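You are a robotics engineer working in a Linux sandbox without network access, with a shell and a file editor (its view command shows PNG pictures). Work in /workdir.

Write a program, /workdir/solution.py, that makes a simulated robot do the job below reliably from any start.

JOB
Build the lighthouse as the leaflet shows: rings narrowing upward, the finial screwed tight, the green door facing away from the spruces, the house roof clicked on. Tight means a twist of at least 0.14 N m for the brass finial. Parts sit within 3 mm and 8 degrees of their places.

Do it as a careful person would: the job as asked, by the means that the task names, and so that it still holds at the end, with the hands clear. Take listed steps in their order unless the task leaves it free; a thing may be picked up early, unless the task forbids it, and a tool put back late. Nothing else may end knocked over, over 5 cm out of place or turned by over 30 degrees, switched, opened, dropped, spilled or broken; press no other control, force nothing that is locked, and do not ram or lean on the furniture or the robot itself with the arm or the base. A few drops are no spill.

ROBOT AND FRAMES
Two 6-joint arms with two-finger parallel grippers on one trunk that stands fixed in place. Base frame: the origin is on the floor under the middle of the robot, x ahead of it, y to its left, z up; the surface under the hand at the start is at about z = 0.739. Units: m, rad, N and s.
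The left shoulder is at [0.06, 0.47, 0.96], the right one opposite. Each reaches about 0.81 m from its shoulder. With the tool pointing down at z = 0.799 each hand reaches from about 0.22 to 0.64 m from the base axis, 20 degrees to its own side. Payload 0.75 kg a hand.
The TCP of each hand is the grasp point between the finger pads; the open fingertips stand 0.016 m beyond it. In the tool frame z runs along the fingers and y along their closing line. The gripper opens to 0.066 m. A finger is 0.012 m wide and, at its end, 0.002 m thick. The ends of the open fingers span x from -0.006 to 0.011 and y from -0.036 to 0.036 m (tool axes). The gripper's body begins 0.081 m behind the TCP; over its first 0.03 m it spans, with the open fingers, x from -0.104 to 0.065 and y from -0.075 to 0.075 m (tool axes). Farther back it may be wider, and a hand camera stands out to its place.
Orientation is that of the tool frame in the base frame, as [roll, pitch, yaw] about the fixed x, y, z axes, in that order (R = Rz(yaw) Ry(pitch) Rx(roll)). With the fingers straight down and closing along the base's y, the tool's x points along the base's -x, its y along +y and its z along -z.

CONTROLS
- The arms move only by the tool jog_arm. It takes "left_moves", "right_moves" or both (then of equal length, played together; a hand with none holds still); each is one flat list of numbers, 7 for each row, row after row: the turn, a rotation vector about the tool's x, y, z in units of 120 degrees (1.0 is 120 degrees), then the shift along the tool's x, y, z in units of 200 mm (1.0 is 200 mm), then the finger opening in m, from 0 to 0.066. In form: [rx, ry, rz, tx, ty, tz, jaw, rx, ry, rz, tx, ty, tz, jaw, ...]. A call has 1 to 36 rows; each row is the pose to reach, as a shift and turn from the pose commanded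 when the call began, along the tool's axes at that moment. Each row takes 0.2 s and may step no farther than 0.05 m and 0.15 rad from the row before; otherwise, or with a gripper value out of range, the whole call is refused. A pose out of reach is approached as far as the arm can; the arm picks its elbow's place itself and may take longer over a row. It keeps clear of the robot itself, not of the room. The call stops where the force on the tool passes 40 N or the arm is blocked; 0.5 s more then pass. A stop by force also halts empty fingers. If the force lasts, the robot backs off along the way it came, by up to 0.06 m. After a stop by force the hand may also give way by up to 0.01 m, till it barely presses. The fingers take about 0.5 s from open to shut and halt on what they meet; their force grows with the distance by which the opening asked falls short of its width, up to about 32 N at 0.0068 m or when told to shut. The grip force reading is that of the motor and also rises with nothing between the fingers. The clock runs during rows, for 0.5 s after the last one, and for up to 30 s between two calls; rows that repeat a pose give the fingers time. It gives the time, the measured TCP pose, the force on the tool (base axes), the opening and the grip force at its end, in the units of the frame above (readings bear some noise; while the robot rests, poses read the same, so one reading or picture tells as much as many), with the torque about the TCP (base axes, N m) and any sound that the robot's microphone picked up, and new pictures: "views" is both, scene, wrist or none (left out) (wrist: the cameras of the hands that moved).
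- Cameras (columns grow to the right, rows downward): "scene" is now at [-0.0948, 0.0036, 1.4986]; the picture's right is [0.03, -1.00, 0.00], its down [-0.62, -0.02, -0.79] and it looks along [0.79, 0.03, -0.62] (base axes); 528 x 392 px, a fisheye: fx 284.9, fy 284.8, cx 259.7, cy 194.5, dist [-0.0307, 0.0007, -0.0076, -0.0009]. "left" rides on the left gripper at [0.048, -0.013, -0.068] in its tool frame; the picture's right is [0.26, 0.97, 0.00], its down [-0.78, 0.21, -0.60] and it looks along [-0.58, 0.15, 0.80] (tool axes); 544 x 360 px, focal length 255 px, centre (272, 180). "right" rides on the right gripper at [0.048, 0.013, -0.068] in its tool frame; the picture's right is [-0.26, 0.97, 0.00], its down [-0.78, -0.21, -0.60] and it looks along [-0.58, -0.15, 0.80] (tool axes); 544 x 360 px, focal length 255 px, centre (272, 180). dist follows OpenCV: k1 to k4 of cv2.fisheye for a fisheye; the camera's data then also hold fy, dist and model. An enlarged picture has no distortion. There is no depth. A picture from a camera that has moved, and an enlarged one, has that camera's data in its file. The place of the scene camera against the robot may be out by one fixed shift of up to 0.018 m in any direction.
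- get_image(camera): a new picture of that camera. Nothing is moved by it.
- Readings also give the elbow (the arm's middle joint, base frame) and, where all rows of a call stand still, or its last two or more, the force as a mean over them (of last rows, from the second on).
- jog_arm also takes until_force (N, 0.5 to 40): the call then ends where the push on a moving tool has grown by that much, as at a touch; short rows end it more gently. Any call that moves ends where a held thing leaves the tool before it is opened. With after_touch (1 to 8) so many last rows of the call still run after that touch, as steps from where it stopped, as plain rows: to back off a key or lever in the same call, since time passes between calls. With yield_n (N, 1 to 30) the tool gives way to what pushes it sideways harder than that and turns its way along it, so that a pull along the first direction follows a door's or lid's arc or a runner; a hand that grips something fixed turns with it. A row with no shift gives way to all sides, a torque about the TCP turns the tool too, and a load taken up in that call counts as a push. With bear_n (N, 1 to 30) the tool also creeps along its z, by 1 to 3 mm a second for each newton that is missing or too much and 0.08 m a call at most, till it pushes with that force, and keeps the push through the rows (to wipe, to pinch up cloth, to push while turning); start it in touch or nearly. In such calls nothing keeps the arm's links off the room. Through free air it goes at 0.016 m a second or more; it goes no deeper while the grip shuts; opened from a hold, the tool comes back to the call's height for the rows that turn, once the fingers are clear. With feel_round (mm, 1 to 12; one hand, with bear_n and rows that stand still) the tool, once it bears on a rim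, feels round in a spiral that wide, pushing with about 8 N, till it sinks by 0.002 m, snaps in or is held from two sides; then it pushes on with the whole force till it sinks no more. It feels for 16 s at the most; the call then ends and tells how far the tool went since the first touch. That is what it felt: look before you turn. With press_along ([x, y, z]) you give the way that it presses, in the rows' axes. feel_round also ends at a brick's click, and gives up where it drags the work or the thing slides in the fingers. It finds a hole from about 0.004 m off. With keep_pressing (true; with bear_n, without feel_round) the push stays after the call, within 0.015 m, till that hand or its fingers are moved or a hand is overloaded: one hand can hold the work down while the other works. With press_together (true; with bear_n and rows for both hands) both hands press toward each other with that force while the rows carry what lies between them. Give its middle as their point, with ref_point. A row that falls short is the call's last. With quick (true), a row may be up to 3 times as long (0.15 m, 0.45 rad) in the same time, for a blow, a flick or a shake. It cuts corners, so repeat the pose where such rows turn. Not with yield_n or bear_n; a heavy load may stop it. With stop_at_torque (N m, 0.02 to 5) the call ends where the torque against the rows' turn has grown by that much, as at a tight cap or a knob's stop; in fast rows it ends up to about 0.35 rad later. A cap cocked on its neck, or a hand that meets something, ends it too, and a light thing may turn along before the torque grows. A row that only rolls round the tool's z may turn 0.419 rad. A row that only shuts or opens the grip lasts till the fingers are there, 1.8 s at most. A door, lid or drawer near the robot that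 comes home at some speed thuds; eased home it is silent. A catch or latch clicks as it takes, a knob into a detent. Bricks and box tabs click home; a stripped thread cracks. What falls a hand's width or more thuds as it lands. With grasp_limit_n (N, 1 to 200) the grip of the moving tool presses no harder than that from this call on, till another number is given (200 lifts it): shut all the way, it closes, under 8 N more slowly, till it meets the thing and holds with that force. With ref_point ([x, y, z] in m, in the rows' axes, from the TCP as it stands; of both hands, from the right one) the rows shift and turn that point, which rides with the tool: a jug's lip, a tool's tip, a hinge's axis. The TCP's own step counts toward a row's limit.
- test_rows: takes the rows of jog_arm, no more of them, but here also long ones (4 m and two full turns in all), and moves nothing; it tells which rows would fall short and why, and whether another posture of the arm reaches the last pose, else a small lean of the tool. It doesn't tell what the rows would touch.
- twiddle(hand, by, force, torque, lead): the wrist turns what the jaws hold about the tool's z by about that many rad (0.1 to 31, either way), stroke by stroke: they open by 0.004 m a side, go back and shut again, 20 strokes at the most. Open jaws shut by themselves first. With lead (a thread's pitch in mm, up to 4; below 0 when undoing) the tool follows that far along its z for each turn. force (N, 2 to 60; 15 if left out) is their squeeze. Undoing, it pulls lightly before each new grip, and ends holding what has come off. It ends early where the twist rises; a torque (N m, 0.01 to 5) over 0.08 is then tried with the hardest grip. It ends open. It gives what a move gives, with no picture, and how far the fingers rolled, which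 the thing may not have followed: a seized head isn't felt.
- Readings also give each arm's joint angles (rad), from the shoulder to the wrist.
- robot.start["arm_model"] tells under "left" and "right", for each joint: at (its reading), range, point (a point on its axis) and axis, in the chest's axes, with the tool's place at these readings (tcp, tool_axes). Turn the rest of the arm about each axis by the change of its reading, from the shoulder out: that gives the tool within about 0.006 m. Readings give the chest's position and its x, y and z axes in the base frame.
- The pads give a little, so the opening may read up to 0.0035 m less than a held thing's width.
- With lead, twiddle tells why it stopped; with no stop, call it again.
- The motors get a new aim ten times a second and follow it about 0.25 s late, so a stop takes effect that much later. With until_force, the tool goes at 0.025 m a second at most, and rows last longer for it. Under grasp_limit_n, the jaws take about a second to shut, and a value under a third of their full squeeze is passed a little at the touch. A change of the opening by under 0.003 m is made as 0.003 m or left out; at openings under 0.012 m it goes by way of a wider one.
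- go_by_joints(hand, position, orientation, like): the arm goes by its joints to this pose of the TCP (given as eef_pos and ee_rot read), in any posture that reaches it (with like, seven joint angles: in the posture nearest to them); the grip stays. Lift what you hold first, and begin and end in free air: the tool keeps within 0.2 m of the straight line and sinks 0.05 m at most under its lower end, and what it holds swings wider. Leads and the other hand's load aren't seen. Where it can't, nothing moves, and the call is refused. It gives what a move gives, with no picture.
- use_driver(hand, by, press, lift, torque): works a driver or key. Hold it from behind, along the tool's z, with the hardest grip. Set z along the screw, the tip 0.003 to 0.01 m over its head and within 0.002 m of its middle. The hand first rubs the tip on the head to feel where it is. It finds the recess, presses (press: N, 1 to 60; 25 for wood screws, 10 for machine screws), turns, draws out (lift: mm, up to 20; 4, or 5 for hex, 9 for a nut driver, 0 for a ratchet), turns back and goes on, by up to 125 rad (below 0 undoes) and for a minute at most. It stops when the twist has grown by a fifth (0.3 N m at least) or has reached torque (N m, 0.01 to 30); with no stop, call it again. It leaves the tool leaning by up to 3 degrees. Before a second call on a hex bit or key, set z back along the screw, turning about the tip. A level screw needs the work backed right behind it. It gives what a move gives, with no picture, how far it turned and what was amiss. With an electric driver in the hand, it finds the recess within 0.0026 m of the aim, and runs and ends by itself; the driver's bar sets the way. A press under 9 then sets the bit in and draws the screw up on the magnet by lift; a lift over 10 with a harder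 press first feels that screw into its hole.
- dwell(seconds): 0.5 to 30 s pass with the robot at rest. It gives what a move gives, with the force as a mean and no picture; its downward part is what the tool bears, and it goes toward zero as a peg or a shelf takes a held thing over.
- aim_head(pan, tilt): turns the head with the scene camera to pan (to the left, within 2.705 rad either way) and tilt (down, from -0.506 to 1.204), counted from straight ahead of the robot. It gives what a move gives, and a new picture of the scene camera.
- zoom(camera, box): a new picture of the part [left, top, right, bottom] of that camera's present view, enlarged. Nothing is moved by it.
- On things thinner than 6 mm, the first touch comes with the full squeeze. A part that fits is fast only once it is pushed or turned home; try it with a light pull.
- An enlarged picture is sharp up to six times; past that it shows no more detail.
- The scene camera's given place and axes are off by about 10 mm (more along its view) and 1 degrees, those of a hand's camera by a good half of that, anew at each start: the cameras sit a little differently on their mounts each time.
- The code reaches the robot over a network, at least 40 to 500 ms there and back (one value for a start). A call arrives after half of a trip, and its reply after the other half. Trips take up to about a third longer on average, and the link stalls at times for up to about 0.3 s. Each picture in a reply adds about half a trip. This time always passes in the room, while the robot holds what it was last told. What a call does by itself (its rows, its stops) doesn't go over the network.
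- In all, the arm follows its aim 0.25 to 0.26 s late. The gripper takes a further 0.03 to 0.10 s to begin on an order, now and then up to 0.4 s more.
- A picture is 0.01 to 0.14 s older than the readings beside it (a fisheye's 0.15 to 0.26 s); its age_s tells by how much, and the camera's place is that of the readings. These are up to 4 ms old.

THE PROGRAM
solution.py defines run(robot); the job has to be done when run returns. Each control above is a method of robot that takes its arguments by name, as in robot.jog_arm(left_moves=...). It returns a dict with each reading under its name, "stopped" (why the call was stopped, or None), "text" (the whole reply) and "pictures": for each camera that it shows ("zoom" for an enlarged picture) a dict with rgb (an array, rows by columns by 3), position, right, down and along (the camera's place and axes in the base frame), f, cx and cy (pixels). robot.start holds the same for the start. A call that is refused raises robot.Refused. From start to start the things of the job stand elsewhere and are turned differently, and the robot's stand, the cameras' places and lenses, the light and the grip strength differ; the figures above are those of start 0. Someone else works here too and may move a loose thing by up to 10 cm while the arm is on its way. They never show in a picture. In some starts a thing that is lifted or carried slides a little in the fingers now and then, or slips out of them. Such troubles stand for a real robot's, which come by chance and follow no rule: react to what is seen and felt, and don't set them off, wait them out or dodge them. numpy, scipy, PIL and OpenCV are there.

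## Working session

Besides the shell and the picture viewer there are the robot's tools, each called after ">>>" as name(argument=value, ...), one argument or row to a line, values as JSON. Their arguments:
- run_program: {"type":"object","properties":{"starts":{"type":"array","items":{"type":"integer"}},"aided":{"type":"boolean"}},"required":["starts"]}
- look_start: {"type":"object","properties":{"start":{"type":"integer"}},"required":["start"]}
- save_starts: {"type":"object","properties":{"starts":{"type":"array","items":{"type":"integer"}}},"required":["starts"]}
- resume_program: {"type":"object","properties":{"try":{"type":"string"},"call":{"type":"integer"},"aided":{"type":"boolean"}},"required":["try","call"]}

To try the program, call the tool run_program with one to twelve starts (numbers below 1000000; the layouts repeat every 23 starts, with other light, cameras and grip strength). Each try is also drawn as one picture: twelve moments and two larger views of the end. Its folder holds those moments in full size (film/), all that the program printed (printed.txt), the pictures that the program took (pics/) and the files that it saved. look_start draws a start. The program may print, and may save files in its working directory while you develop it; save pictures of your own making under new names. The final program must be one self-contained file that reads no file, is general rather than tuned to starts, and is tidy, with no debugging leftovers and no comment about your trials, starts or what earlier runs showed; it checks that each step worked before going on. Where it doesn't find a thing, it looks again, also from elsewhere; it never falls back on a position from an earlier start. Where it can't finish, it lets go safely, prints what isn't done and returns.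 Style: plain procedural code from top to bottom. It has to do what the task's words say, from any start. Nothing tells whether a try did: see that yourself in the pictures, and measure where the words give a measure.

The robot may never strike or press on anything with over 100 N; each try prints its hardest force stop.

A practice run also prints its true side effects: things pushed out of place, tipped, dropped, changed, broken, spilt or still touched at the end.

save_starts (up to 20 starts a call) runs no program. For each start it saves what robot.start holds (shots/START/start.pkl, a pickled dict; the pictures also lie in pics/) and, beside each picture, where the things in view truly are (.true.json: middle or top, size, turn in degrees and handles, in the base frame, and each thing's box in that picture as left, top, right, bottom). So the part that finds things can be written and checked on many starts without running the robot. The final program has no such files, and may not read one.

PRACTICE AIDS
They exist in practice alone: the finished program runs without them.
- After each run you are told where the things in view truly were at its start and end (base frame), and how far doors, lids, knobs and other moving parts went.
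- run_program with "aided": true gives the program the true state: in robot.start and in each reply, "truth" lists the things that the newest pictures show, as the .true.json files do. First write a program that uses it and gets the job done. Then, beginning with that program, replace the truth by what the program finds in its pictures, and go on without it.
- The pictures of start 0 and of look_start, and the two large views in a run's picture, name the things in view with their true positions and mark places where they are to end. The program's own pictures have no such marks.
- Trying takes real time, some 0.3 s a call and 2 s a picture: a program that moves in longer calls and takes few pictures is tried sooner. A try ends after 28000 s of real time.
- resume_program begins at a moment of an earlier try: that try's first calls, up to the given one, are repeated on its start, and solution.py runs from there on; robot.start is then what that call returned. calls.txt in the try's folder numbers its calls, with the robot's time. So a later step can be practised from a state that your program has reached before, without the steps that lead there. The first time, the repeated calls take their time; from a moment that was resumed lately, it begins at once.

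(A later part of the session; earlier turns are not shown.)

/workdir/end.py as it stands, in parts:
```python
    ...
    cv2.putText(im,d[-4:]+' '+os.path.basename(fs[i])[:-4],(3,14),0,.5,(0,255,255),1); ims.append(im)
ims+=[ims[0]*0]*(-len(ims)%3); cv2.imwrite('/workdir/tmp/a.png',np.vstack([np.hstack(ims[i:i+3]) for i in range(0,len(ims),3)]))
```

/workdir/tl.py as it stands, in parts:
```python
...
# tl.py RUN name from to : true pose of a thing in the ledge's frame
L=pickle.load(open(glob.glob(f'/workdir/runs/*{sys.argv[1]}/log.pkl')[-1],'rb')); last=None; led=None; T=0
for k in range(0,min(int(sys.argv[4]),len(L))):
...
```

```bash
cd /workdir && cat src/70_handle.py
```

```text
# ---------------------------------------------------------------- taking parts and putting them down


def locate(w, part):
    """Looks for a part that is not where it was, from the head and then from the hands."""
    watch_ledge(w)
    pic = scene_picture(w)
    review(w, pic)
    find_parts(w, pic, part)
    for arm in w.arms.values():
        for x, y in ((0.62, 0.08), (0.68, 0.25), (0.65, 0.45), (0.4, 0.45), (0.4, 0.15)):
            if part.T is None:
                options = view_poses(w, obstacles(w), arm, np.array([x, y * SIDE[arm.hand], w.table]), 0.27, 0.03)
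                for q in sorted(options, key=lambda q: (links(arm.hand, q)[0] @ arm.mount)[2, 2])[:1]:
                    travel(w, arm, q)
                    find_parts(w, hand_picture(w, arm), part)
        park(w, arm)
    if part.T is None:
        raise Mishap('it is nowhere to be seen')


def inspect(w, arm, part):
    """Corrects the pose of a part by a picture from the hand; if that fails again where the head clearly sees it, the head is trusted."""
    found = refine(w, part, [*part.seen, hand_picture(w, arm)], part.T)
    if found.support > 0.5 or found.sights[-1]['support'] > 0.3 and sits(part, found.T, part.T, 4 * MM, 10 * DEG):
        part.T = found.T
    elif not misses(part, part.T):
        part.missed.append(part.T)
        part.T = None
        raise Mishap('it is not where it was')


def opening(w, room, hand, T, least):
    """How far to open the fingers with the tool at T: wider than the least, as far as there is room."""
    q = joints_for(hand, way_in(T, 0)[:4])
    gaps = np.minimum(least + np.array([16, 12, 8, 4, 0]) * MM, WIDE)
    return max(gaps, key=lambda gap: min(clearance(w, room, hand, q, gap).min(), (gap - least) / 2 + 4 * MM))


def take(w, part):
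    """Picks a part up in the way that suits its next station; returns the arm and that station."""
    for looks in range(3):
        chain = plan(w, part)[1]
        if not chain:
            part.T, part.blocked = None, part.blocked + 1
            raise Mishap('no grasp leads to its place')
        choice, start, stop = chain[0]
        hand, k, T = leg_of(part, start, choice)
        arm, before = w.arms[hand], joints_for(hand, shifted(T, -0.05 * T[:3, 2]))
        looked = looks == 2 or looks and np.abs(before - arm.q).max() < 0.3
        park(w, other_arm(w, arm))
        room = obstacles(w, part)
        cramped = clearance(w, room, hand, before[None], WIDE)[0] < 4 * MM
        arm.jaw = opening(w, room, hand, T, part.openings[k]) if looked or cramped else WIDE
        travel(w, arm, before)
        if looked:
            break
        inspect(w, arm, part)
    reach_in(w, arm, T)
    part.T, part.seen, arm.release = None, [], part.openings[k]
    part.fast, w.clicked = part.name not in FASTENED, False
    grip(w, arm, 0.0)
    if abs(arm.gap + 1.5 * MM - part.widths[k]) > 5 * MM:
        raise Mishap('the grasp missed')
    hold(arm, part, inv(part.grasps[k]))
    onward(w, arm, [0.015 * Z], 0.003)
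    onward(w, arm, [(start.rise - 0.015) * Z], 0.008)
    return arm, stop


def reach_in(w, arm, T):
    """Moves the open fingers, ever more slowly, along their length to T."""
    for back, step in ((0.025, 0.008), (0.012, 0.005), (0.005, 0.003), (0, 0.003), (0, 0.003), (0, 0.003)):
        if norm((arm.tcp - T)[:3, 3]) > 2 * MM:
            move(w, arm, shifted(T, -back * T[:3, 2]), step)


def hold(arm, part, H):
    arm.held, arm.load = H, np.pad(apply(H, part.shell[::8]), ((0, 0), (0, 1)))


def let_go(w, arm, least):
    """Opens the fingers and draws them back."""
    relax(w, arm)
    arm.held, arm.load = None, NO_LOAD
    grip(w, arm, opening(w, obstacles(w), arm.hand, arm.tcp, least))
    move(w, arm, shifted(arm.tcp, -0.05 * arm.tcp[:3, 2]), 0.005)


def look_in_hand(w, arm, part, pic):
    """Corrects how the hand holds a part, which may have slid or swung between the fingers."""
    def tried(H):
        sight = dict(pic=pic, mesh=part.mesh, others=others, place=lambda x: C @ pose(turn(x[3:]), x[:3]) @ H)
        x = fit([sight], [0.75 * MM, 0.25 * MM, 0.75 * MM, 0.0075, 0.025, 0.0075], (20, 12, 8, 5, 3))[0]
        score = (sight['hit'] - 0.3).sum() * sight['line']['spacing']
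        return SimpleNamespace(score=score, support=sight['support'], H=arm.mount @ sight['place'](x), sights=[sight])

    C, others = inv(arm.mount), screens(w, pic, part, arm.tcp @ arm.held)
    found = tried(arm.held)
    if found.support < 0.75:
        swung = best_of(tried(arm.mount @ slide(pic, part.mesh, C @ pose(about(1, swing)) @ arm.held, 8 * MM, 8 * MM, others, 8)[1])
                        for swing in np.linspace(-0.75, 0.75, 7))
        found = swung if swung.score > 1.15 * found.score + 10 and swung.support > min(0.8, found.support + 0.3) else found
    if found.support > 0.3:
        R = shortest_turn(arm.held[:3, 2], found.H[:3, 2]) @ arm.held[:3, :3] if part.round else found.H[:3, :3]
        hold(arm, part, pose(R, found.H[:3, 3]))
    return found


def look_at_seat(w, arm, part, pic, seat):
    """The small shift and turn by which the place of seat seems to differ, to this hand in this posture, from where it is known to be."""
    def seeming(x):
        return nudged(pose(p=arm.tcp[:3, 3]), x) @ pose(p=-arm.tcp[:3, 3])

    C = inv(pic['camera'])
    marks = [(MAST, w.ledge)] * seat.on_rod + [(base.mesh, base.T) for base in [seat.base] if base and base.done]
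    things = [(other.mesh, other.T) for other in w.parts if other.done] + [(part.mesh, part.T if arm.held is None else arm.tcp @ arm.held)]
    sights = [dict(pic=pic, mesh=mesh, others=[*pic['screens'], *((other, C @ U) for other, U in things if other is not mesh)],
                   place=lambda x, T=T, k=k: C @ seeming(x) @ level_nudge(T, x[3 + 3 * k:] * (k > 0)))
              for k, (mesh, T) in enumerate([*marks, (LEDGE, w.ledge)])]
    x = fit(sights, [0.4 * MM] * 3 + [0.002] * 3 + [0.25 * MM, 0.25 * MM, 0.002] * len(marks), (14, 8, 5, 3))[0]
    if np.concatenate([[1] * 10, *(s['hit'] for s in sights)]).mean() < 0.3:
        raise Mishap('the ledge is not where it was')
    return SimpleNamespace(change=seeming(x), sights=sights)


def find_stop(w, arm, part, stop):
    """The station, as planned if it can be, and the turn there that suit the way in which the part is really held."""
    def stations():
        if stop:
            yield station(w, held, stop.T, stop.rise, seat=stop.seat)
            yield from (altered(goal, seat=part) for goal in goals_for(w, held))
        for faces in (part.faces, [arm.held[2, :3], -(arm.tcp @ arm.held)[2, :3]]):
            yield from sorted(rests_for(w, altered(held, faces=faces)), key=lambda rest: rest.costs[choice].min() + 9 * bool(rest.seat))

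    held = altered(part, grasps=inv(arm.held)[None], openings=[arm.release])
    room, choice = obstacles(w), HANDS.index(arm.hand)
    for option in stations():
        check(w, room, held, option, choice)
        if np.isfinite(option.costs[choice].min()):
            return option, part.turns[option.costs[choice].argmin()]
    raise Mishap('it cannot be put down as it is held')


def give_of(arm):
    """How far (m) the tool gives way to each newton from below."""
    return jacobian(arm.hand, arm.q)[:, 2] ** 2 @ GIVE


def lower(w, arm, floor, push, stride=2.0):
    """Lowers the tool, by about stride newtons at a time, until it is at the level floor or pushes that hard."""
    for _ in range(20):
        held_back = arm.tcp[2, 3] - links(arm.hand, arm.aim)[0][2, 3] - 1.5 * MM
        if arm.tcp[2, 3] < floor or max(arm.force[2] - arm.friction, 0.6 * held_back / give_of(arm)) > push:
            break
        onward(w, arm, [-np.clip(stride * give_of(arm), 1.5 * MM, 2 * stride * MM) * Z])
    return arm.tcp[2, 3] < floor


def approach(w, arm, T, heights):
    """Comes down to just above T with all joints running one way, and notes the force that friction alone shows."""
    for height in heights:
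        move(w, arm, shifted(T, height * MM * Z), 0.003)
    arm.friction = min(arm.force[2], 1.5 + 3 * MM / give_of(arm))


def enter(w, arm, part, T, tries):
    """Seeks the socket whose rim the held part would touch with the tool at T; tells whether the part has sunk in.

    Each try comes down a little farther in or out and, if it meets the rim, sweeps from side to side.
    """
    outward, sideways = about(2, arm.q[0]).T[:2] * MM
    floor = T[2, 3] - max(3.2 * MM, (part.socket - 6.5 * MM) * (not part.on_rod))
    for k, offset in enumerate(tries):
        approach(w, arm, shifted(T, offset * outward + np.sin(2 * k) * sideways), (6, 2.5) if k else (12, 6, 2.5))
        if not lower(w, arm, floor + (k == 0) * 1.5 * MM, 1.5):
            onward(w, arm, np.outer([6, -12, 9, -3], sideways), 1.5 * MM)
        sunk = lower(w, arm, floor, 3)
        if is_caught(w, arm, floor) if part.name == 'finial' else sunk:
            return True
        move(w, arm, shifted(T, 0.012 * Z))
    return False


def is_caught(w, arm, floor):
    """Whether the held part stays put when the hand tugs it to either side; if it has some play, it must also sink to floor."""
    sideways, places = about(2, arm.q[0])[:, 1], []
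    relax(w, arm)
    for shift in (5, -10, 10, -5):
        onward(w, arm, [shift * MM * sideways], 0.003)
        places.append(arm.tcp[:3, 3] @ sideways)
    return np.ptp(places) < 2.5 * MM or np.ptp(places) < 6 * MM and lower(w, arm, floor, 3)


def put(w, arm, part, stop):
    """Brings the held part to a station, or to any rest, and sets it down or into its socket."""
    stop, spin = find_stop(w, arm, part, stop)
    travel(w, arm, short_of(w, arm, joints_for(arm.hand, shifted(stop.T @ spin @ inv(arm.held), stop.rise * Z))))
    for tries in ((0, 0.8, -0.8), (0, 1.5, -1.5, 0.5), (-0.5, 2.3, -2.3, 1, -1, 3.2, -3.2), (0, 1, -1)):
        pic = hand_picture(w, arm)
        look_in_hand(w, arm, part, pic)
        if stop.seat:
            look_at_seat(w, arm, part, pic, stop.seat)
        stop, spin = find_stop(w, arm, part, stop)
        travel(w, arm, joints_for(arm.hand, shifted(stop.T @ spin @ inv(arm.held), stop.rise * Z)))
        if insert(w, arm, part, stop, spin, tries) if stop.seat else set_down(w, arm, stop.T @ spin @ inv(arm.held)):
            break
        onward(w, arm, [(stop.T[2, 3] + stop.rise - (arm.tcp @ arm.held)[2, 3]) * Z], 0.004)
    else:
        raise Mishap('it does not go in')
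    let_go(w, arm, arm.release)
    part.T = (goal_of(w, stop.seat) if stop.seat else stop.T) @ spin
    return stop


def set_down(w, arm, T):
    approach(w, arm, T, (12, 4))
    lower(w, arm, T[2, 3] - MM, 1.5)
    return True


def insert(w, arm, part, stop, spin, tries):
    """Puts the held part into its socket or on the rod; tells whether it is in."""
    pic = hand_picture(w, arm)
    look_in_hand(w, arm, part, pic)
    goal = look_at_seat(w, arm, part, pic, stop.seat).change @ goal_of(w, stop.seat) @ spin
    home, rim = (goal @ pose(p=height * Z) @ inv(arm.held) for height in (0, part.socket))
    if not enter(w, arm, part, rim, tries):
        return False
    if part.name == 'finial':
        lower(w, arm, rim[2, 3] - 7 * MM, 2)
        return True
    if part.on_rod:
        if not lower(w, arm, rim[2, 3] - 8 * MM, 5):
            return False
        grip(w, arm, 0.0, 8)
        way = goal[:3, 2] * ((home + stop.T - goal_of(w, part) - links(arm.hand, arm.aim)[0])[2, 3] + 2 * MM)
        onward(w, arm, [way], 0.006)
        return True
    lower(w, arm, home[2, 3] - 4 * MM, 5, 4)
    look_in_hand(w, arm, part, hand_picture(w, arm))
    seated = sits(part, arm.tcp @ arm.held, goal, 7 * MM, 12 * DEG)
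    return seated and (part.name != 'bell post' or straighten(w, arm, part, goal[:3, 2]))


def straighten(w, arm, part, up):
    """Rights a peg that is cocked in its hole, lest it spring out when let go; tells whether it stands straight."""
    for slack in np.linspace(0.8, 1.5, 8) * DEG:
        T = arm.tcp @ arm.held
        if angle_between(T[:3, 2], up) < slack:
            return True
        pivot = apply(T, part.socket / 2 * Z)
        righted = pose(shortest_turn(T[:3, 2], up), pivot - MM * Z) @ shifted(arm.tcp, -pivot)
        drive(w, arm, [arm.q, *line(arm.hand, arm.q, righted)], MM)
        look_in_hand(w, arm, part, hand_picture(w, arm))
    return False


def sits(part, T, goal, within, askew):
    """Whether a part at T is at goal, within a distance and an angle."""
    off = inv(goal) @ T
    angle = angle_between(off[:3, 2], Z) if part.round else min(norm(turn_vector(off @ spin)) for spin in part.turns)
    return norm(apply(off, part.middle) - part.middle) < within and angle < askew


def is_home(w, part, T):
    """Whether a part that is seen at T is in its place; those in shallow pockets are judged more strictly."""
    return part.fast and sits(part, T, goal_of(w, part), *((3 * MM, 4 * DEG) if part.boxy else (4.5 * MM, 10 * DEG)))


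def confirm(w, arm, part):
    """Checks with two cameras that a part sits in its place."""
    close = hand_picture(w, arm)
    park(w, arm)
    if all(watch_ledge(w) > 5 * MM for _ in range(4)):
        raise Unsafe('the ledge does not stand still')
    pics = [close, scene_picture(w, apply(part.T, part.middle))]
    expected, *rivals = (fit_part(w, part, pics, T, 0.06, 5 * MM, aside=0.2 * MM + 0.003 * part.seat[2])
                         for T in [part.T, *lookalikes(part, part.T) * (part.name not in FASTENED)])
    found = likeliest(expected, rivals)
    shown = max(s['support'] for s in found.sights) > 0.55
    part.done = shown and is_home(w, part, found.T)
    part.T = found.T if part.done or shown and found is not expected else None
    return found
```

```bash
cd /workdir && cat src/89_world.py; sed -n 95,190p src/30_fit.py
```

```text
# ---------------------------------------------------------------- the job


def new_world(robot):
    w = SimpleNamespace(robot=robot, arms={hand: new_arm(hand, robot.start) for hand in HANDS}, table=0.739, furniture=None, parts=[],
                        clicked=False, turns=0, tows=0, lens=robot.start['pictures']['scene'])
    note(w, robot.start)
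    return w


def recover(w, part):
    """Gently sets down or lets go of what a hand still holds, and takes both arms out of the way."""
    for arm in w.arms.values():
        arm.pace = PACE / 3
        for attempt in range(4):
            try:
                note(w, w.robot.dwell(seconds=0.5))
                if arm.held is not None and arm.gap > 4 * MM and attempt < 2 and not is_threaded(w, part, arm.tcp @ arm.held):
                    put(w, arm, part, None)
                elif arm.jaw == 0:
                    let_go(w, arm, arm.release)
                park(w, arm)
                break
            except (Mishap, w.robot.Refused) as trouble:
                print(f'{arm.hand} arm: {trouble}')
        arm.pace = PACE
    watch_ledge(w)


def work_at(w, part):
    """Brings a part one stage nearer to sitting in its place."""
    if part.T is None:
        locate(w, part)
    if part.seen and is_home(w, part, part.T):
        part.done = True
    elif part.name == 'roof' and sits(part, part.T, goal_of(w, part), 4.5 * MM, 10 * DEG):
        confirm(w, press_on(w, part), part)
    elif part.name == 'finial' and sits(part, part.T, goal_of(w, part), 0.015, np.inf):
        confirm(w, tighten(w, part), part)
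    elif part.blocked and is_hemmed_in(w, part):
        sweep(w, part)
    else:
        arm, stop = take(w, part)
        if put(w, arm, part, stop).seat is part and part.fast:
            confirm(w, arm, part)


def next_part(w):
    """The part that is due; where the order is free, one that could not be grasped waits for the others."""
    due = [part for part in w.parts if not part.done and part.tries < 12 and (part.base is None or part.base.done)]
    return min([part for part in due if part.name in ANY_ORDER] or due[:1], key=lambda part: part.blocked, default=None)


def build(w):
    """Mounts the parts that are not yet in place, in their order, and then looks the model over."""
    for part in w.parts:
        part.tries = 0
    while part := next_part(w):
        try:
            if tow := w.tows < 8 and tow_for(w):
                fetch_ledge(w, *tow)
            else:
                part.tries += 1
                work_at(w, part)
        except (Mishap, w.robot.Refused) as trouble:
            print(f'{part.name}: {trouble}')
            recover(w, part)
    watch_ledge(w)
    review(w, scene_picture(w))


def run(robot):
    w = new_world(robot)
    for _ in range(3):
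        try:
            if not w.parts:
                get_bearings(w)
            if not all(part.done for part in w.parts):
                build(w)
        except (Mishap, robot.Refused) as trouble:
            print(trouble)
        except Unsafe as trouble:
            print(trouble)
            break
    left = [part.name for part in w.parts if not part.done] if w.parts else ['all parts']
    print('Not in place or not fast: ' + ', '.join(left) if left else 'The lighthouse is built.')


    """For each outline point, the offsets and worths of the three likeliest edges along its normal."""
    steps = np.arange(-int(reach) - 2, int(reach) + 3)
    normal = line['normal'][:, None]
    rays, along = line['uv'][:, None] + steps[:, None] * normal, normal @ [[0, 1], [-1, 0]]
    span = np.where(line['inner'] == WIRE, max(2.0, 1.4 * MM / line['pixel']), 1)[:, None, None]
    colours = [sum(sample(pic['rgb'], rays + k * span * normal + j * along) for j in (-1, 0, 1)) / 3 for k in range(-2, 3)]
    strength = edge_strength(line, *colours[1:4])
    left, mid, right = strength[:, :-2], strength[:, 1:-1], strength[:, 2:]
    worth = (mid >= left) * (mid > right) * mid ** 2 / (mid ** 2 + 20 ** 2) * edge_worth(line, colours[0], colours[4])[:, 1:-1]
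    offset = steps[1:-1] + np.clip((right - left) / np.maximum(4 * mid - 2 * left - 2 * right, 1e-6), -0.5, 0.5)
    best = np.argsort(-worth, axis=1)[:, :3]
    return np.take_along_axis(offset, best, 1), np.take_along_axis(worth, best, 1)


def match(sight, T, slack):
    """Distances (px) from the outline at T to the edges found, their weights, and their slopes against T."""
    pic, line = sight['pic'], sight['line']
    P = apply(T, line['points'])
    gaps = sight['offset'] - ((pixels(pic, P) - line['uv']) * line['normal']).sum(1)[:, None]
    noise = np.hypot(0.5, 0.12 * MM * pic['f'] / P[:, 2])
    chance = sight['worth'] * np.exp(-0.5 * gaps ** 2 / (slack ** 2 + 2 * noise[:, None] ** 2))
    best = chance.argmax(1)
    gap, chance = gaps[np.arange(len(P)), best], chance.max(1)
    sight['hit'] = chance / (chance + 0.15) * 1.15
    sight['support'] = sight['hit'].mean()
    weight = sight['hit'] / noise ** 2 * min(1, 40 / len(P)) / (1 + 0.2 * slack ** 2)
    pull = np.column_stack([line['normal'], -(line['normal'] * P[:, :2]).sum(1) / P[:, 2]]) * pic['f'] / P[:, 2:]
    slope = pull[:, :, None] * np.column_stack([line['points'], np.ones(len(P))])[:, None]
    return gap, weight, slope.reshape(-1, 12)


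def fit(sights, sigma, reaches=(10, 5, 3), x=None):
    """Corrections x, of prior spread sigma, that lay meshes on the edges in their pictures.

    A sight holds pic, mesh, place (x -> pose in the camera's frame) and what may hide the mesh;
    it is given the support that its outline finds. Returns x and its covariance.
    """
    sigma = np.asarray(sigma, float)
    x = np.zeros(len(sigma)) if x is None else np.array(x, float)
    for reach in reaches:
        live = []
        for s in sights:
            T = s['place'](x)
            s['line'], s['support'] = outline(s['pic'], s['mesh'], T, s.get('others', ()), s.get('count', 250)), 0.0
            s['hit'] = np.zeros(len(s['line']['uv']))
            if len(s['hit']) >= 8:
                s['offset'], s['worth'] = find_edges(s['pic'], s['line'], reach * s.get('wider', 1))
                s['moves'] = np.zeros((12, len(x)))
                for k in s.get('free', range(len(x))):
                    s['moves'][:, k] = (s['place'](x + 1e-6 * (np.arange(len(x)) == k)) - T)[:3].ravel() / 1e-6
                live.append(s)
        for slack in (0.6 * reach, 0.4 * reach, 0.25 * reach, 0.2 * reach):
            H, g = np.diag(sigma ** -2), -x / sigma ** 2
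            for s in live:
                gap, weight, slope = match(s, s['place'](x), slack * s.get('wider', 1))
                J = slope @ s['moves']
                H, g = H + J.T @ (J * weight[:, None]), g + J.T @ (gap * weight)
            x = x + np.linalg.solve(H, g)
    return x, inv(H)


def filling(pic, mesh, T, others):
    """How well, from 0 to 1, the colours on the visible faces of a mesh go with their paints, and the area of these."""
    points, face = surface(mesh['V'], mesh['F'], 3.5 * MM)
    P = apply(T, points)
    area = -((mesh['N'][face] @ T[:3, :3].T) * unit(P)).sum(1) * (3.5 * MM) ** 2
    seen = (area > 0) & inside(pic, pixels(pic, P)) & (mesh['paint'][face] < WIRE)
    for other, U in [(mesh, T), *others]:
        seen[seen] = ~hidden(P[seen], other, U)
    if not seen.any():
        return 1.0, 0.0
    alike = likeness(tone(sample(pic['rgb'], pixels(pic, P[None, seen]))[0]), mesh['paint'][face[seen]])
    return np.average(alike, weights=area[seen]), area[seen].sum()


def slide(pic, mesh, T, reach, depth=0.0, others=(), cells=14):
    """The best score of an outline against edges of its paint, and T moved there, by up to reach across the view and depth along it."""
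    line = outline(pic, mesh, T, others, 40)
    if len(line['uv']) < 8:
        return 0.0, T
    P = apply(T, line['points'])
    k = max(1, round(reach / line['pixel'] / cells))
    across, along = (np.arange(-int(r / cell), int(r / cell) + 1) * cell
                     for r, cell in ((reach, k * line['pixel']), (depth, 2 * k * line['pixel'])))
    grid = np.stack(np.meshgrid(across, across, along), -1).reshape(-1, 3)
    moves = grid @ shortest_turn(Z, P.mean(0)).T
    if k not in pic:
        pic[k] = cv2.resize(pic['rgb'], None, fx=1 / k, fy=1 / k, interpolation=cv2.INTER_AREA)
    uv = (pixels(pic, P[:, None] + moves) + 0.5) / k - 0.5
    colours = [sample(pic[k], uv + side * line['normal'][:, None]) for side in (-1.2, 0, 1.2)]
    step = edge_strength(line, *colours) ** 2
    score = (step / (step + 30 ** 2) * edge_worth(line, colours[0], colours[2])).mean(0)
    score *= 1 - 0.1 * ((grid / [reach, reach, depth + MM]) ** 2).sum(1)
    return score.max(), shifted(T, moves[score.argmax()])
```

View /workdir/runs/050_start1022/film.png

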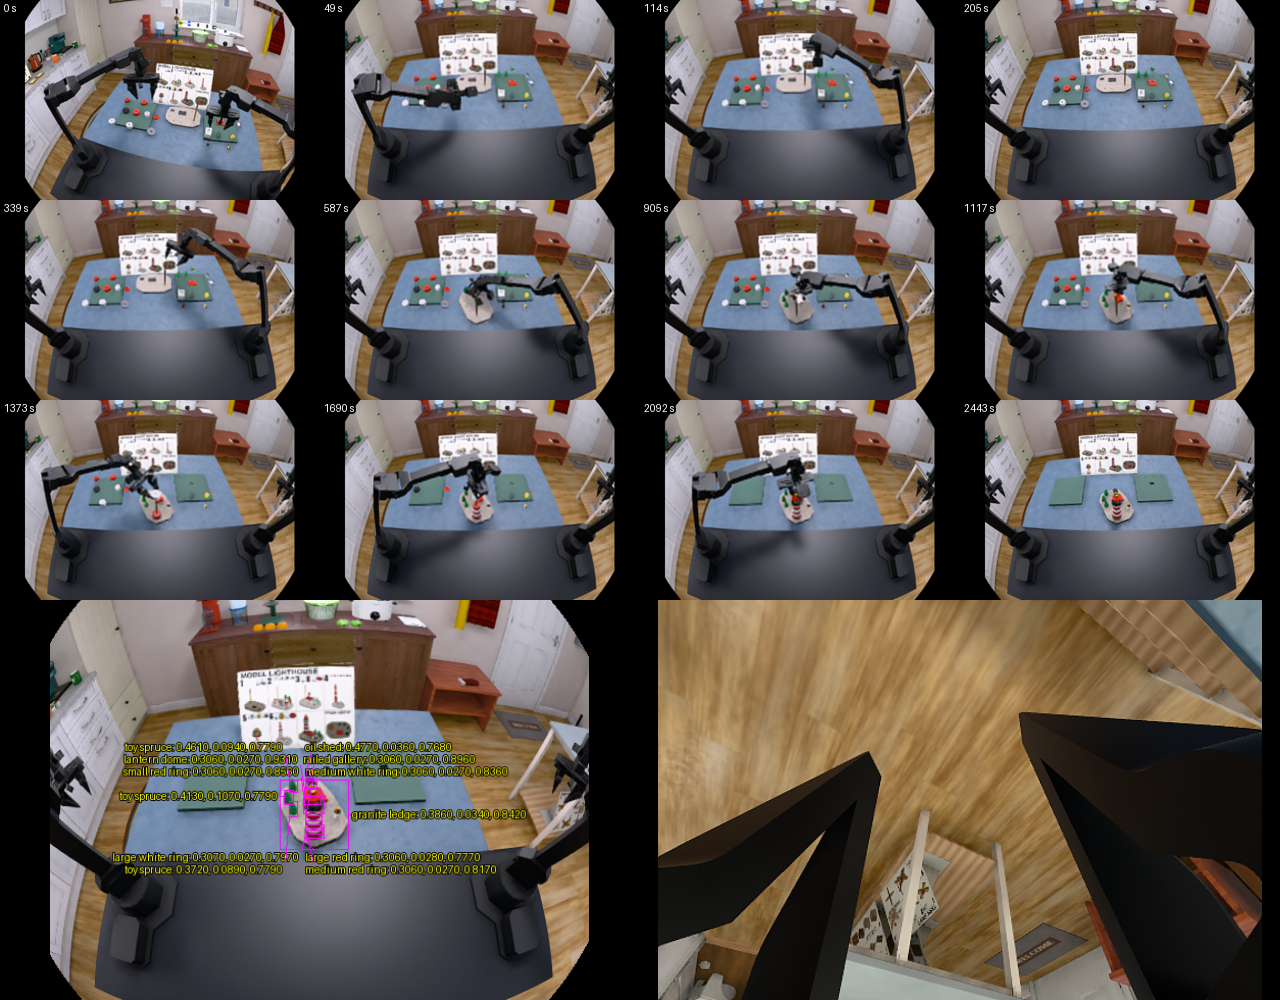

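```bash
cd /workdir && awk '$2>820 && $2<1000' runs/050_start1022/calls.txt | grep -v jog_arm | tr '\n' ';'; echo; ls runs/050_start1022/pics/*.png | xargs -n1 basename | sort -n | awk -F_ '$1>380 && $1<500' | tr '\n' ' '; cat runs/050_start1022/pics/$(ls runs/050_start1022/pics | grep right.json | head -3 | tail -1)
```

```text
344 837.1 s get_image;348 843.6 s get_image;350 852.2 s go_by_joints;351 852.5 s zoom;352 853.0 s zoom;354 859.5 s get_image;365 878.8 s get_image;367 881.5 s get_image;376 898.1 s get_image;380 904.6 s get_image;382 912.5 s go_by_joints;383 912.9 s zoom;384 913.4 s zoom;386 920.9 s get_image;396 942.7 s get_image;398 945.4 s get_image;415 972.2 s get_image;417 979.8 s get_image;421 986.2 s get_image;423 993.8 s go_by_joints;424 994.1 s zoom;425 994.6 s zoom;
388_right.png 392_right.png 395_zoom.png 396_zoom.png 399_right.png 410_right.png 412_right.png 421_right.png 425_right.png 429_zoom.png 430_zoom.png 432_right.png 442_right.png 444_right.png 462_right.png 464_right.png 468_right.png 471_zoom.png 472_zoom.png 474_right.png 485_right.png 487_right.png 496_right.png {"position": [0.4071, -0.0858, 1.0425], "right": [-0.4233, -0.7269, -0.5408], "down": [-0.8447, 0.5325, -0.0546], "along": [0.3276, 0.4337, -0.8394], "f": 254.9, "cx": 272.0, "cy": 180.0, "age_s": 0.027}
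```

```bash
cd /workdir && cat > sh.py <<'E'
import sys,glob,os,cv2,numpy as np
# sh.py RUN cols width n n n ... : pictures by file number -> tmp/a.png
d=glob.glob(f'/workdir/runs/*{sys.argv[1]}')[-1]; cols,W=int(sys.argv[2]),int(sys.argv[3]); H=W*360//544; ims=[]
fs={int(os.path.basename(f).split('_')[0]):f for f in glob.glob(d+'/pics/*.png')}
sel=[]
for a in sys.argv[4:]:
    if ':' in a: lo,hi=map(int,a.split(':')); sel+=[k for k in sorted(fs) if lo<=k<=hi]
    else: sel.append(int(a))
for i in sel:
    f=fs[i]; im=cv2.imread(f); k=min(W/im.shape[1],H/im.shape[0]); im=cv2.resize(im,(int(im.shape[1]*k),int(im.shape[0]*k)),interpolation=cv2.INTER_AREA); c=np.zeros((H,W,3),np.uint8); c[:im.shape[0],:im.shape[1]]=im[:H,:W]
    cv2.putText(c,os.path.basename(f)[:-4],(3,14),0,.45,(0,255,255),1); ims.append(c)
ims+=[ims[0]*0]*(-len(ims)%cols); cv2.imwrite('/workdir/tmp/a.png',np.vstack([np.hstack(ims[i:i+cols]) for i in range(0,len(ims),cols)]))
E
python sh.py 1022 3 520 396 399 410 412 421 425 429 430 442
```

```text
(no output)
```

View /workdir/tmp/a.png

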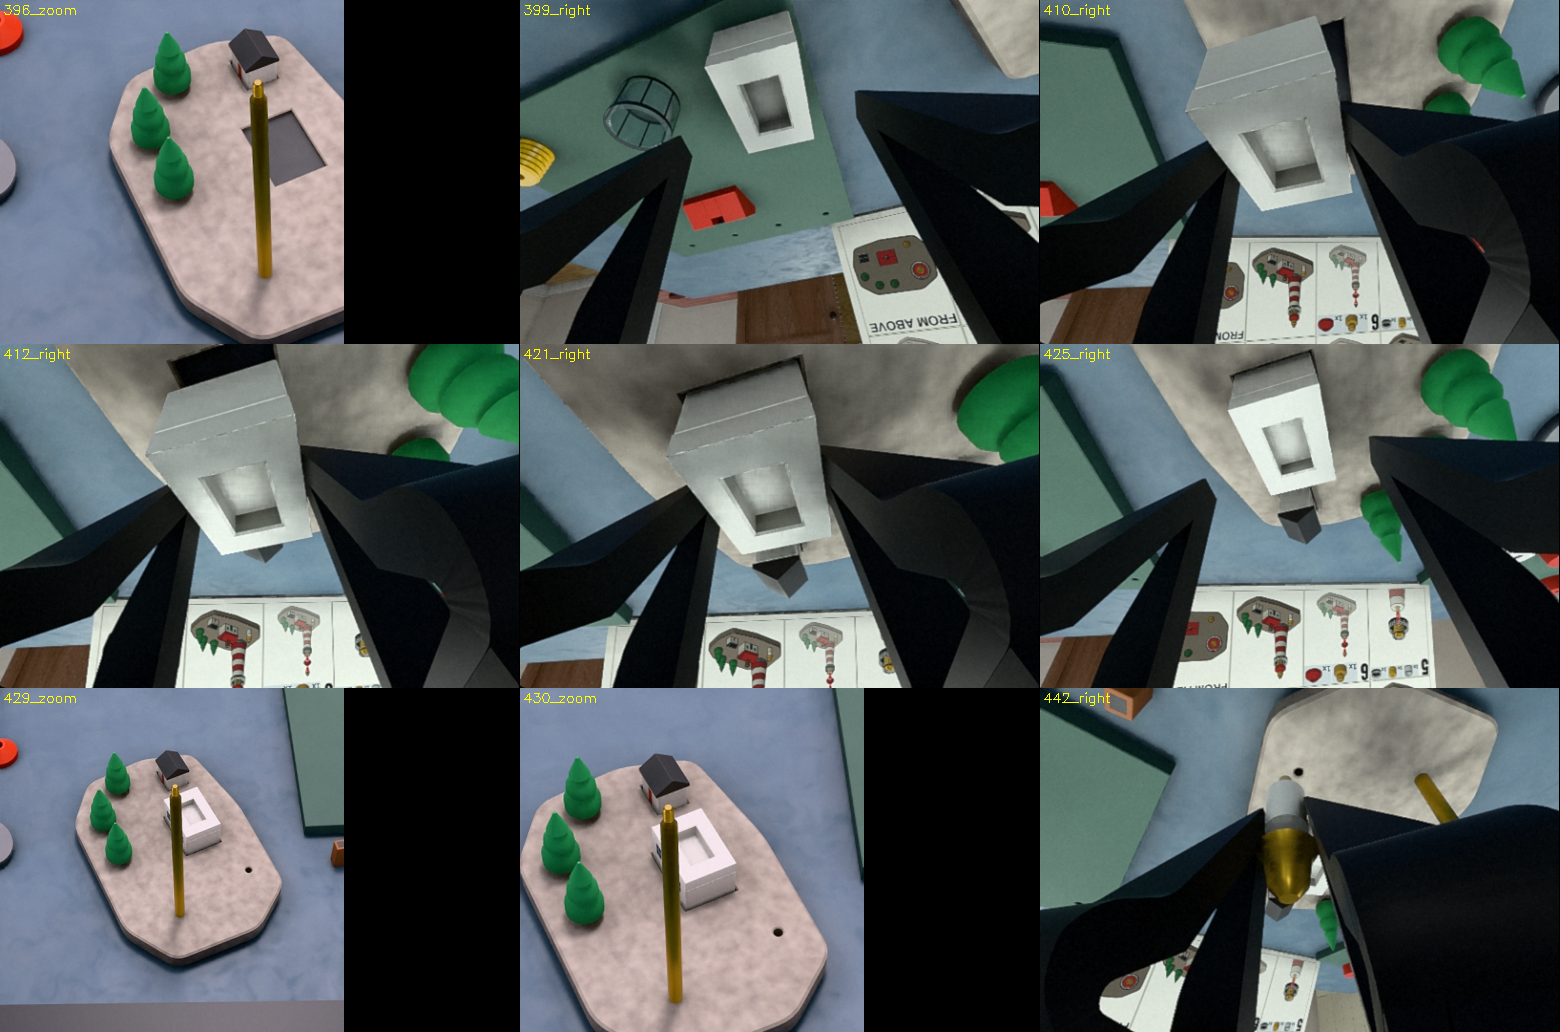

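```bash
cd /workdir && cp -r src tmp/src_A && cat src/55_calibrate.py; sed -n 1,75p src/50_survey.py
```

```text
# ---------------------------------------------------------------- calibration

LENS_FLAWS = [0.012, 0.008, 0.003]  # spreads of a picture's centre (rad) and scale


def adjusted(camera, x):
    """A camera's pose, nudged by x[:6] and skewed so that it takes in the flaws x[6:9] of its lens."""
    return nudged(camera, x) @ pose(np.eye(3) + np.outer(x[6:9], Z))


def finger_screen(arm, gap):
    return fingers_mesh(gap), inv(arm.mount)


def find_mount(arm, pics):
    """Corrects the place of a hand's camera by where it sees the open fingers."""
    mesh, T = finger_screen(arm, WIDE)
    given = arm.mount
    shift = np.median([(inv(slide(dict(pic), mesh, T, 16 * MM, 32 * MM)[1]) - given)[:3, 3] for pic in pics[::4]], axis=0)
    sights = [dict(pic=pic, mesh=mesh, count=60, place=lambda x: inv(nudged(given, x))) for pic in pics]
    arm.mount = nudged(given, fit(sights, [6 * MM] * 3 + [0.006] * 3, (12, 8, 5, 3), [*shift, 0, 0, 0])[0])


def calibrate(w, rounds):
    """Makes the cameras, the arms' flaws and the places of ledge and mats agree with all pictures.

    rounds holds, for each hand, where the ledge stood and the pictures taken by head and hand meanwhile.
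    """
    spreads = dict(height=[0.012], size=[0.03], things=[0.02, 0.02, 0.05] * 4, stretch=[0.02, 0.02, 1e-6, 1e-6],
                   scene=[0.015] * 6 + LENS_FLAWS, **{hand: [2 * MM] * 3 + [0.01] * 3 + LENS_FLAWS + list(FLAWS) for hand in HANDS})
    sigma = np.concatenate(list(spreads.values()))
    at = dict(zip(spreads, np.split(np.arange(len(sigma)), np.cumsum([len(v) for v in spreads.values()]))))
    things = [*w.mats, *(ledge for ledge, _ in rounds)]

    def thing(k, x):
        return scaled(shifted(level_nudge(things[k], x[at['things']][3 * k:]), Z * x[0]), 1 + x[1], x[at['stretch']][k])

    def mount(hand, x):
        return adjusted(w.arms[hand].mount, x[at[hand]])

    def camera(pic, x):
        if 'hand' not in pic:
            return adjusted(w.head, x[at['scene']])
        return true_pose(pic['hand'], pic['angles'], x[at[pic['hand']]][9:]) @ mount(pic['hand'], x)

    sights = []
    for ledge, (_, pics) in enumerate(rounds, 2):
        for pic in pics:
            own, screens = at[pic.get('hand', 'scene')], []
            if 'hand' in pic:
                screens = [finger_screen(w.arms[pic['hand']], pic['gap'])]
                sights.append(dict(pic=pic, mesh=screens[0][0], free=own[:9], count=60,
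                                   place=lambda x, pic=pic: inv(mount(pic['hand'], x))))
            for k, mesh in ((0, PAD), (1, PAD), (ledge, LEDGE), (ledge, MAST)):
                sights.append(dict(pic=pic, mesh=mesh, others=screens, count=250 if mesh is LEDGE else 100,
                                   free=[0, 1, *at['things'][3 * k:3 * k + 3], at['stretch'][k], *own],
                                   place=lambda x, pic=pic, k=k: inv(camera(pic, x)) @ thing(k, x)))
    x = fit(sights, sigma, (44, 28, 16, 10, 6, 4, 3))[0]
    if any(np.median([s['support'] for s in sights if s['mesh'] is LEDGE and s['pic'].get('hand') == hand]) < 0.5 for hand in HANDS):
        raise Mishap('the cameras do not agree on the ledge')
    w.mats, w.ledge, w.head = [thing(0, x), thing(1, x)], thing(3, x), adjusted(w.head, x[at['scene']])
    w.size, w.table = w.ledge[2, 2], w.ledge[2, 3]
    for hand, arm in w.arms.items():
        arm.flaws, arm.mount = x[at[hand]][9:], mount(hand, x)


def view_poses(w, room, arm, point, distance, margin):
    """Joint angles, with margin to spare all round, from which a hand's camera sees point past the fingers."""
    bearing = np.arctan2(*(point - SHOULDER[arm.hand])[1::-1])
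    heading, lean, roll = np.array(list(itertools.product((-40, 0, 40), (0, 25, 50), (0, -45, 45, -90, 90, -150, 150)))).T * DEG
    T = tool(point, bearing + heading, lean, roll)
    T = shifted(T, -T[:, :3, :3] @ apply(arm.mount, distance * unit(Z - 0.25 * Y)))
    q = joints_for(arm.hand, T)
    q = q[(leeway(q) > 0.1) & (T[:, 2, 3] > w.table + 0.11 + margin)]
    return q[clearance(w, room, arm.hand, q, WIDE, enough=margin) >= margin]


def hand_picture(w, arm):
    picture = w.robot.get_image(camera=arm.hand)['pictures'][arm.hand]
    return dict(prepare(picture, arm.gain), hand=arm.hand, angles=arm.angles, gap=arm.gap, camera=arm.tcp @ arm.mount,
                screens=[finger_screen(arm, arm.gap)])


def look_round(w, arm):
    """Pictures of the ledge and of the arm's own mat, from postures that differ as much as they can, well away from the rod."""
    berth = lathe([(0, 0), (100, 0), (100, ROD_TOP), (0, ROD_TOP)], BRASS, ROD)
    room = cKDTree(np.concatenate([w.furniture, apply(w.ledge, shell(berth['V'], 5 * MM))]))
    shots = []
    for T, count in ((w.ledge, 8), (w.mats[HANDS.index(arm.hand)], 4)):
        options = np.concatenate([view_poses(w, room, arm, T[:3, 3], distance, 0.045) for distance in (0.24, 0.31, 0.38)])
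        chosen = [options[0]]
        while len(chosen) < count:
            chosen.append(options[norm((options[:, None] - chosen) * [3, 2, 2, 1, 1, 0.5], axis=2).min(1).argmax()])
        for q in sorted(chosen, key=lambda q: q[5], reverse=bool(shots)):
            travel(w, arm, q, room)
            shots.append(hand_picture(w, arm))
    park(w, arm)
    return shots


def get_bearings(w):
    """Surveys the table and calibrates both arms against it."""
    for arm in w.arms.values():
        park(w, arm)
    w.robot.aim_head(pan=0.0, tilt=0.9)
    note(w, w.robot.dwell(seconds=1.0))
    scene, rounds = find_furniture(w, survey(w)), []
    for arm in w.arms.values():
        shots = look_round(w, arm)
        while watch_ledge(w) > 3 * MM:
            scene = find_furniture(w, survey(w))
            shots = look_round(w, arm)
        find_mount(arm, shots)
        gain = np.median([stone_gain(pic, inv(pic['camera']) @ w.ledge) for pic in shots[:8]], axis=0)
        arm.gain = arm.gain * gain / gain[1]
        rounds.append((w.ledge, [scene, *(dict(pic, rgb=pic['rgb'] * np.float32(gain / gain[1])) for pic in shots)]))
    calibrate(w, rounds)
    scene = scene_picture(w)
    w.leaflet = find_leaflet(scene, w.ledge)
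    w.tabletop = find_tabletop(scene, w.leaflet)
    w.furniture = furniture(w)
    w.parts = new_kit(w.size)
    find_parts(w, scene)
    put_hardest_first(w)


# ---------------------------------------------------------------- the view from the head


def mosaic(tiles, f=1600, size=(2500, 900)):
    """One picture, evenly exposed, out of enlarged pictures that share an axis."""
    rgb, cover = np.zeros(size[::-1] + (3,), np.float32), np.zeros(size[::-1], bool)
    cx, cy = size[0] / 2, size[1] / 2
    for tile in tiles:
        k = f / tile['f']
        A = np.array([[k, 0, cx - 0.5 - k * (tile['cx'] - 0.5)], [0, k, cy - 0.5 - k * (tile['cy'] - 0.5)]])
        part = cv2.warpAffine(tile['rgb'], A, size, flags=cv2.INTER_CUBIC, borderMode=cv2.BORDER_REPLICATE)
        new = cv2.warpAffine(np.full(tile['rgb'].shape[:2], 255, np.uint8), A, size) == 255
        both = new & cover
        gain = np.median((rgb[both] + 1) / (part[both] + 1.0)) if both.any() else 1.0
        rgb[new & ~cover] = part[new & ~cover] * gain
        cover |= new
    return {**tiles[0], 'rgb': rgb, 'f': f, 'cx': cx, 'cy': cy}


def project(pic, points):
    return pixels(pic, apply(inv(pic['camera']), points))


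def on_level(pic, uv, z):
    """Where the rays through pixels meet the level z."""
    rays = np.insert((uv - pic['centre']) / pic['f'], 2, 1, -1) @ pic['camera'][:3, :3].T
    return pic['camera'][:3, 3] + rays * (z - pic['camera'][2, 3]) / rays[..., 2:]


def on_ray(T, camera, z):
    """T moved along its line of sight to the level z."""
    ray = (T - camera)[:3, 3]
    return shifted(T, ray * (z - T[2, 3]) / ray[2])


def top_view(pic, z, cell=3 * MM):
    """The picture laid out on the level z, with x down its rows, and the point of each pixel."""
    points = np.stack(np.meshgrid(np.arange(0.2, 0.85, cell), np.arange(-0.65, 0.65, cell), z, indexing='ij'), -1)[:, :, 0]
    return sample(cv2.blur(pic['rgb'], (3, 3)), project(pic, points)), points


def paint_map(pic, mesh, T, canvas=None):
    """The paint that a mesh at T shows at each pixel; 255 where it shows none."""
    canvas = np.full(pic['rgb'].shape[:2], 255, np.uint8) if canvas is None else canvas
    V = apply(T, mesh['V'])
    front = np.flatnonzero(((mesh['N'] @ T[:3, :3].T) * V[mesh['F'][:, 0]]).sum(1) < 0)
    corners = np.int32(np.clip(pixels(pic, V), -1e4, 1e4) * 16)[mesh['F']]
    for face in front:
        cv2.fillConvexPoly(canvas, corners[face], int(mesh['paint'][face]), cv2.LINE_8, 4)
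    return canvas


def stone_gain(pic, T):
    """The gains that give the ledge, seen at T, its usual colour."""
    return STONE_COLOUR / np.median(pic['rgb'][paint_map(pic, LEDGE, T) == STONE], axis=0)


def find_flat(shown, points, mesh, weights):
    """Rough pose of a flat thing in a top view, from the weight that each of its paints has in shown."""
    above = dict(rgb=np.zeros((129, 129, 3)), f=100 / (3 * MM), centre=np.array([64, 64]))
    shown = np.pad(np.float32(shown), 64)
    best = (-np.inf,)
    for yaw in np.arange(0, 360, 3) * DEG:
        T = scaled(pose(about(2, yaw)), USUAL_SIZE)
        paints = paint_map(above, mesh, pose(np.array([Y, X, -Z]), 100 * Z) @ T)
        around = cv2.dilate(np.uint8(paints != 255), np.ones((7, 7)))
        pattern = np.select([paints == paint for paint in weights], list(weights.values()), -1.0 * around)
        _, score, _, (column, row) = cv2.minMaxLoc(cv2.matchTemplate(shown, np.float32(pattern), cv2.TM_CCORR))
        if score > best[0]:
            best = score, shifted(T, points[row, column])
    return best[1]


def find_ledge(pic, table):
    view, points = top_view(pic, table + DECK * MM)
```

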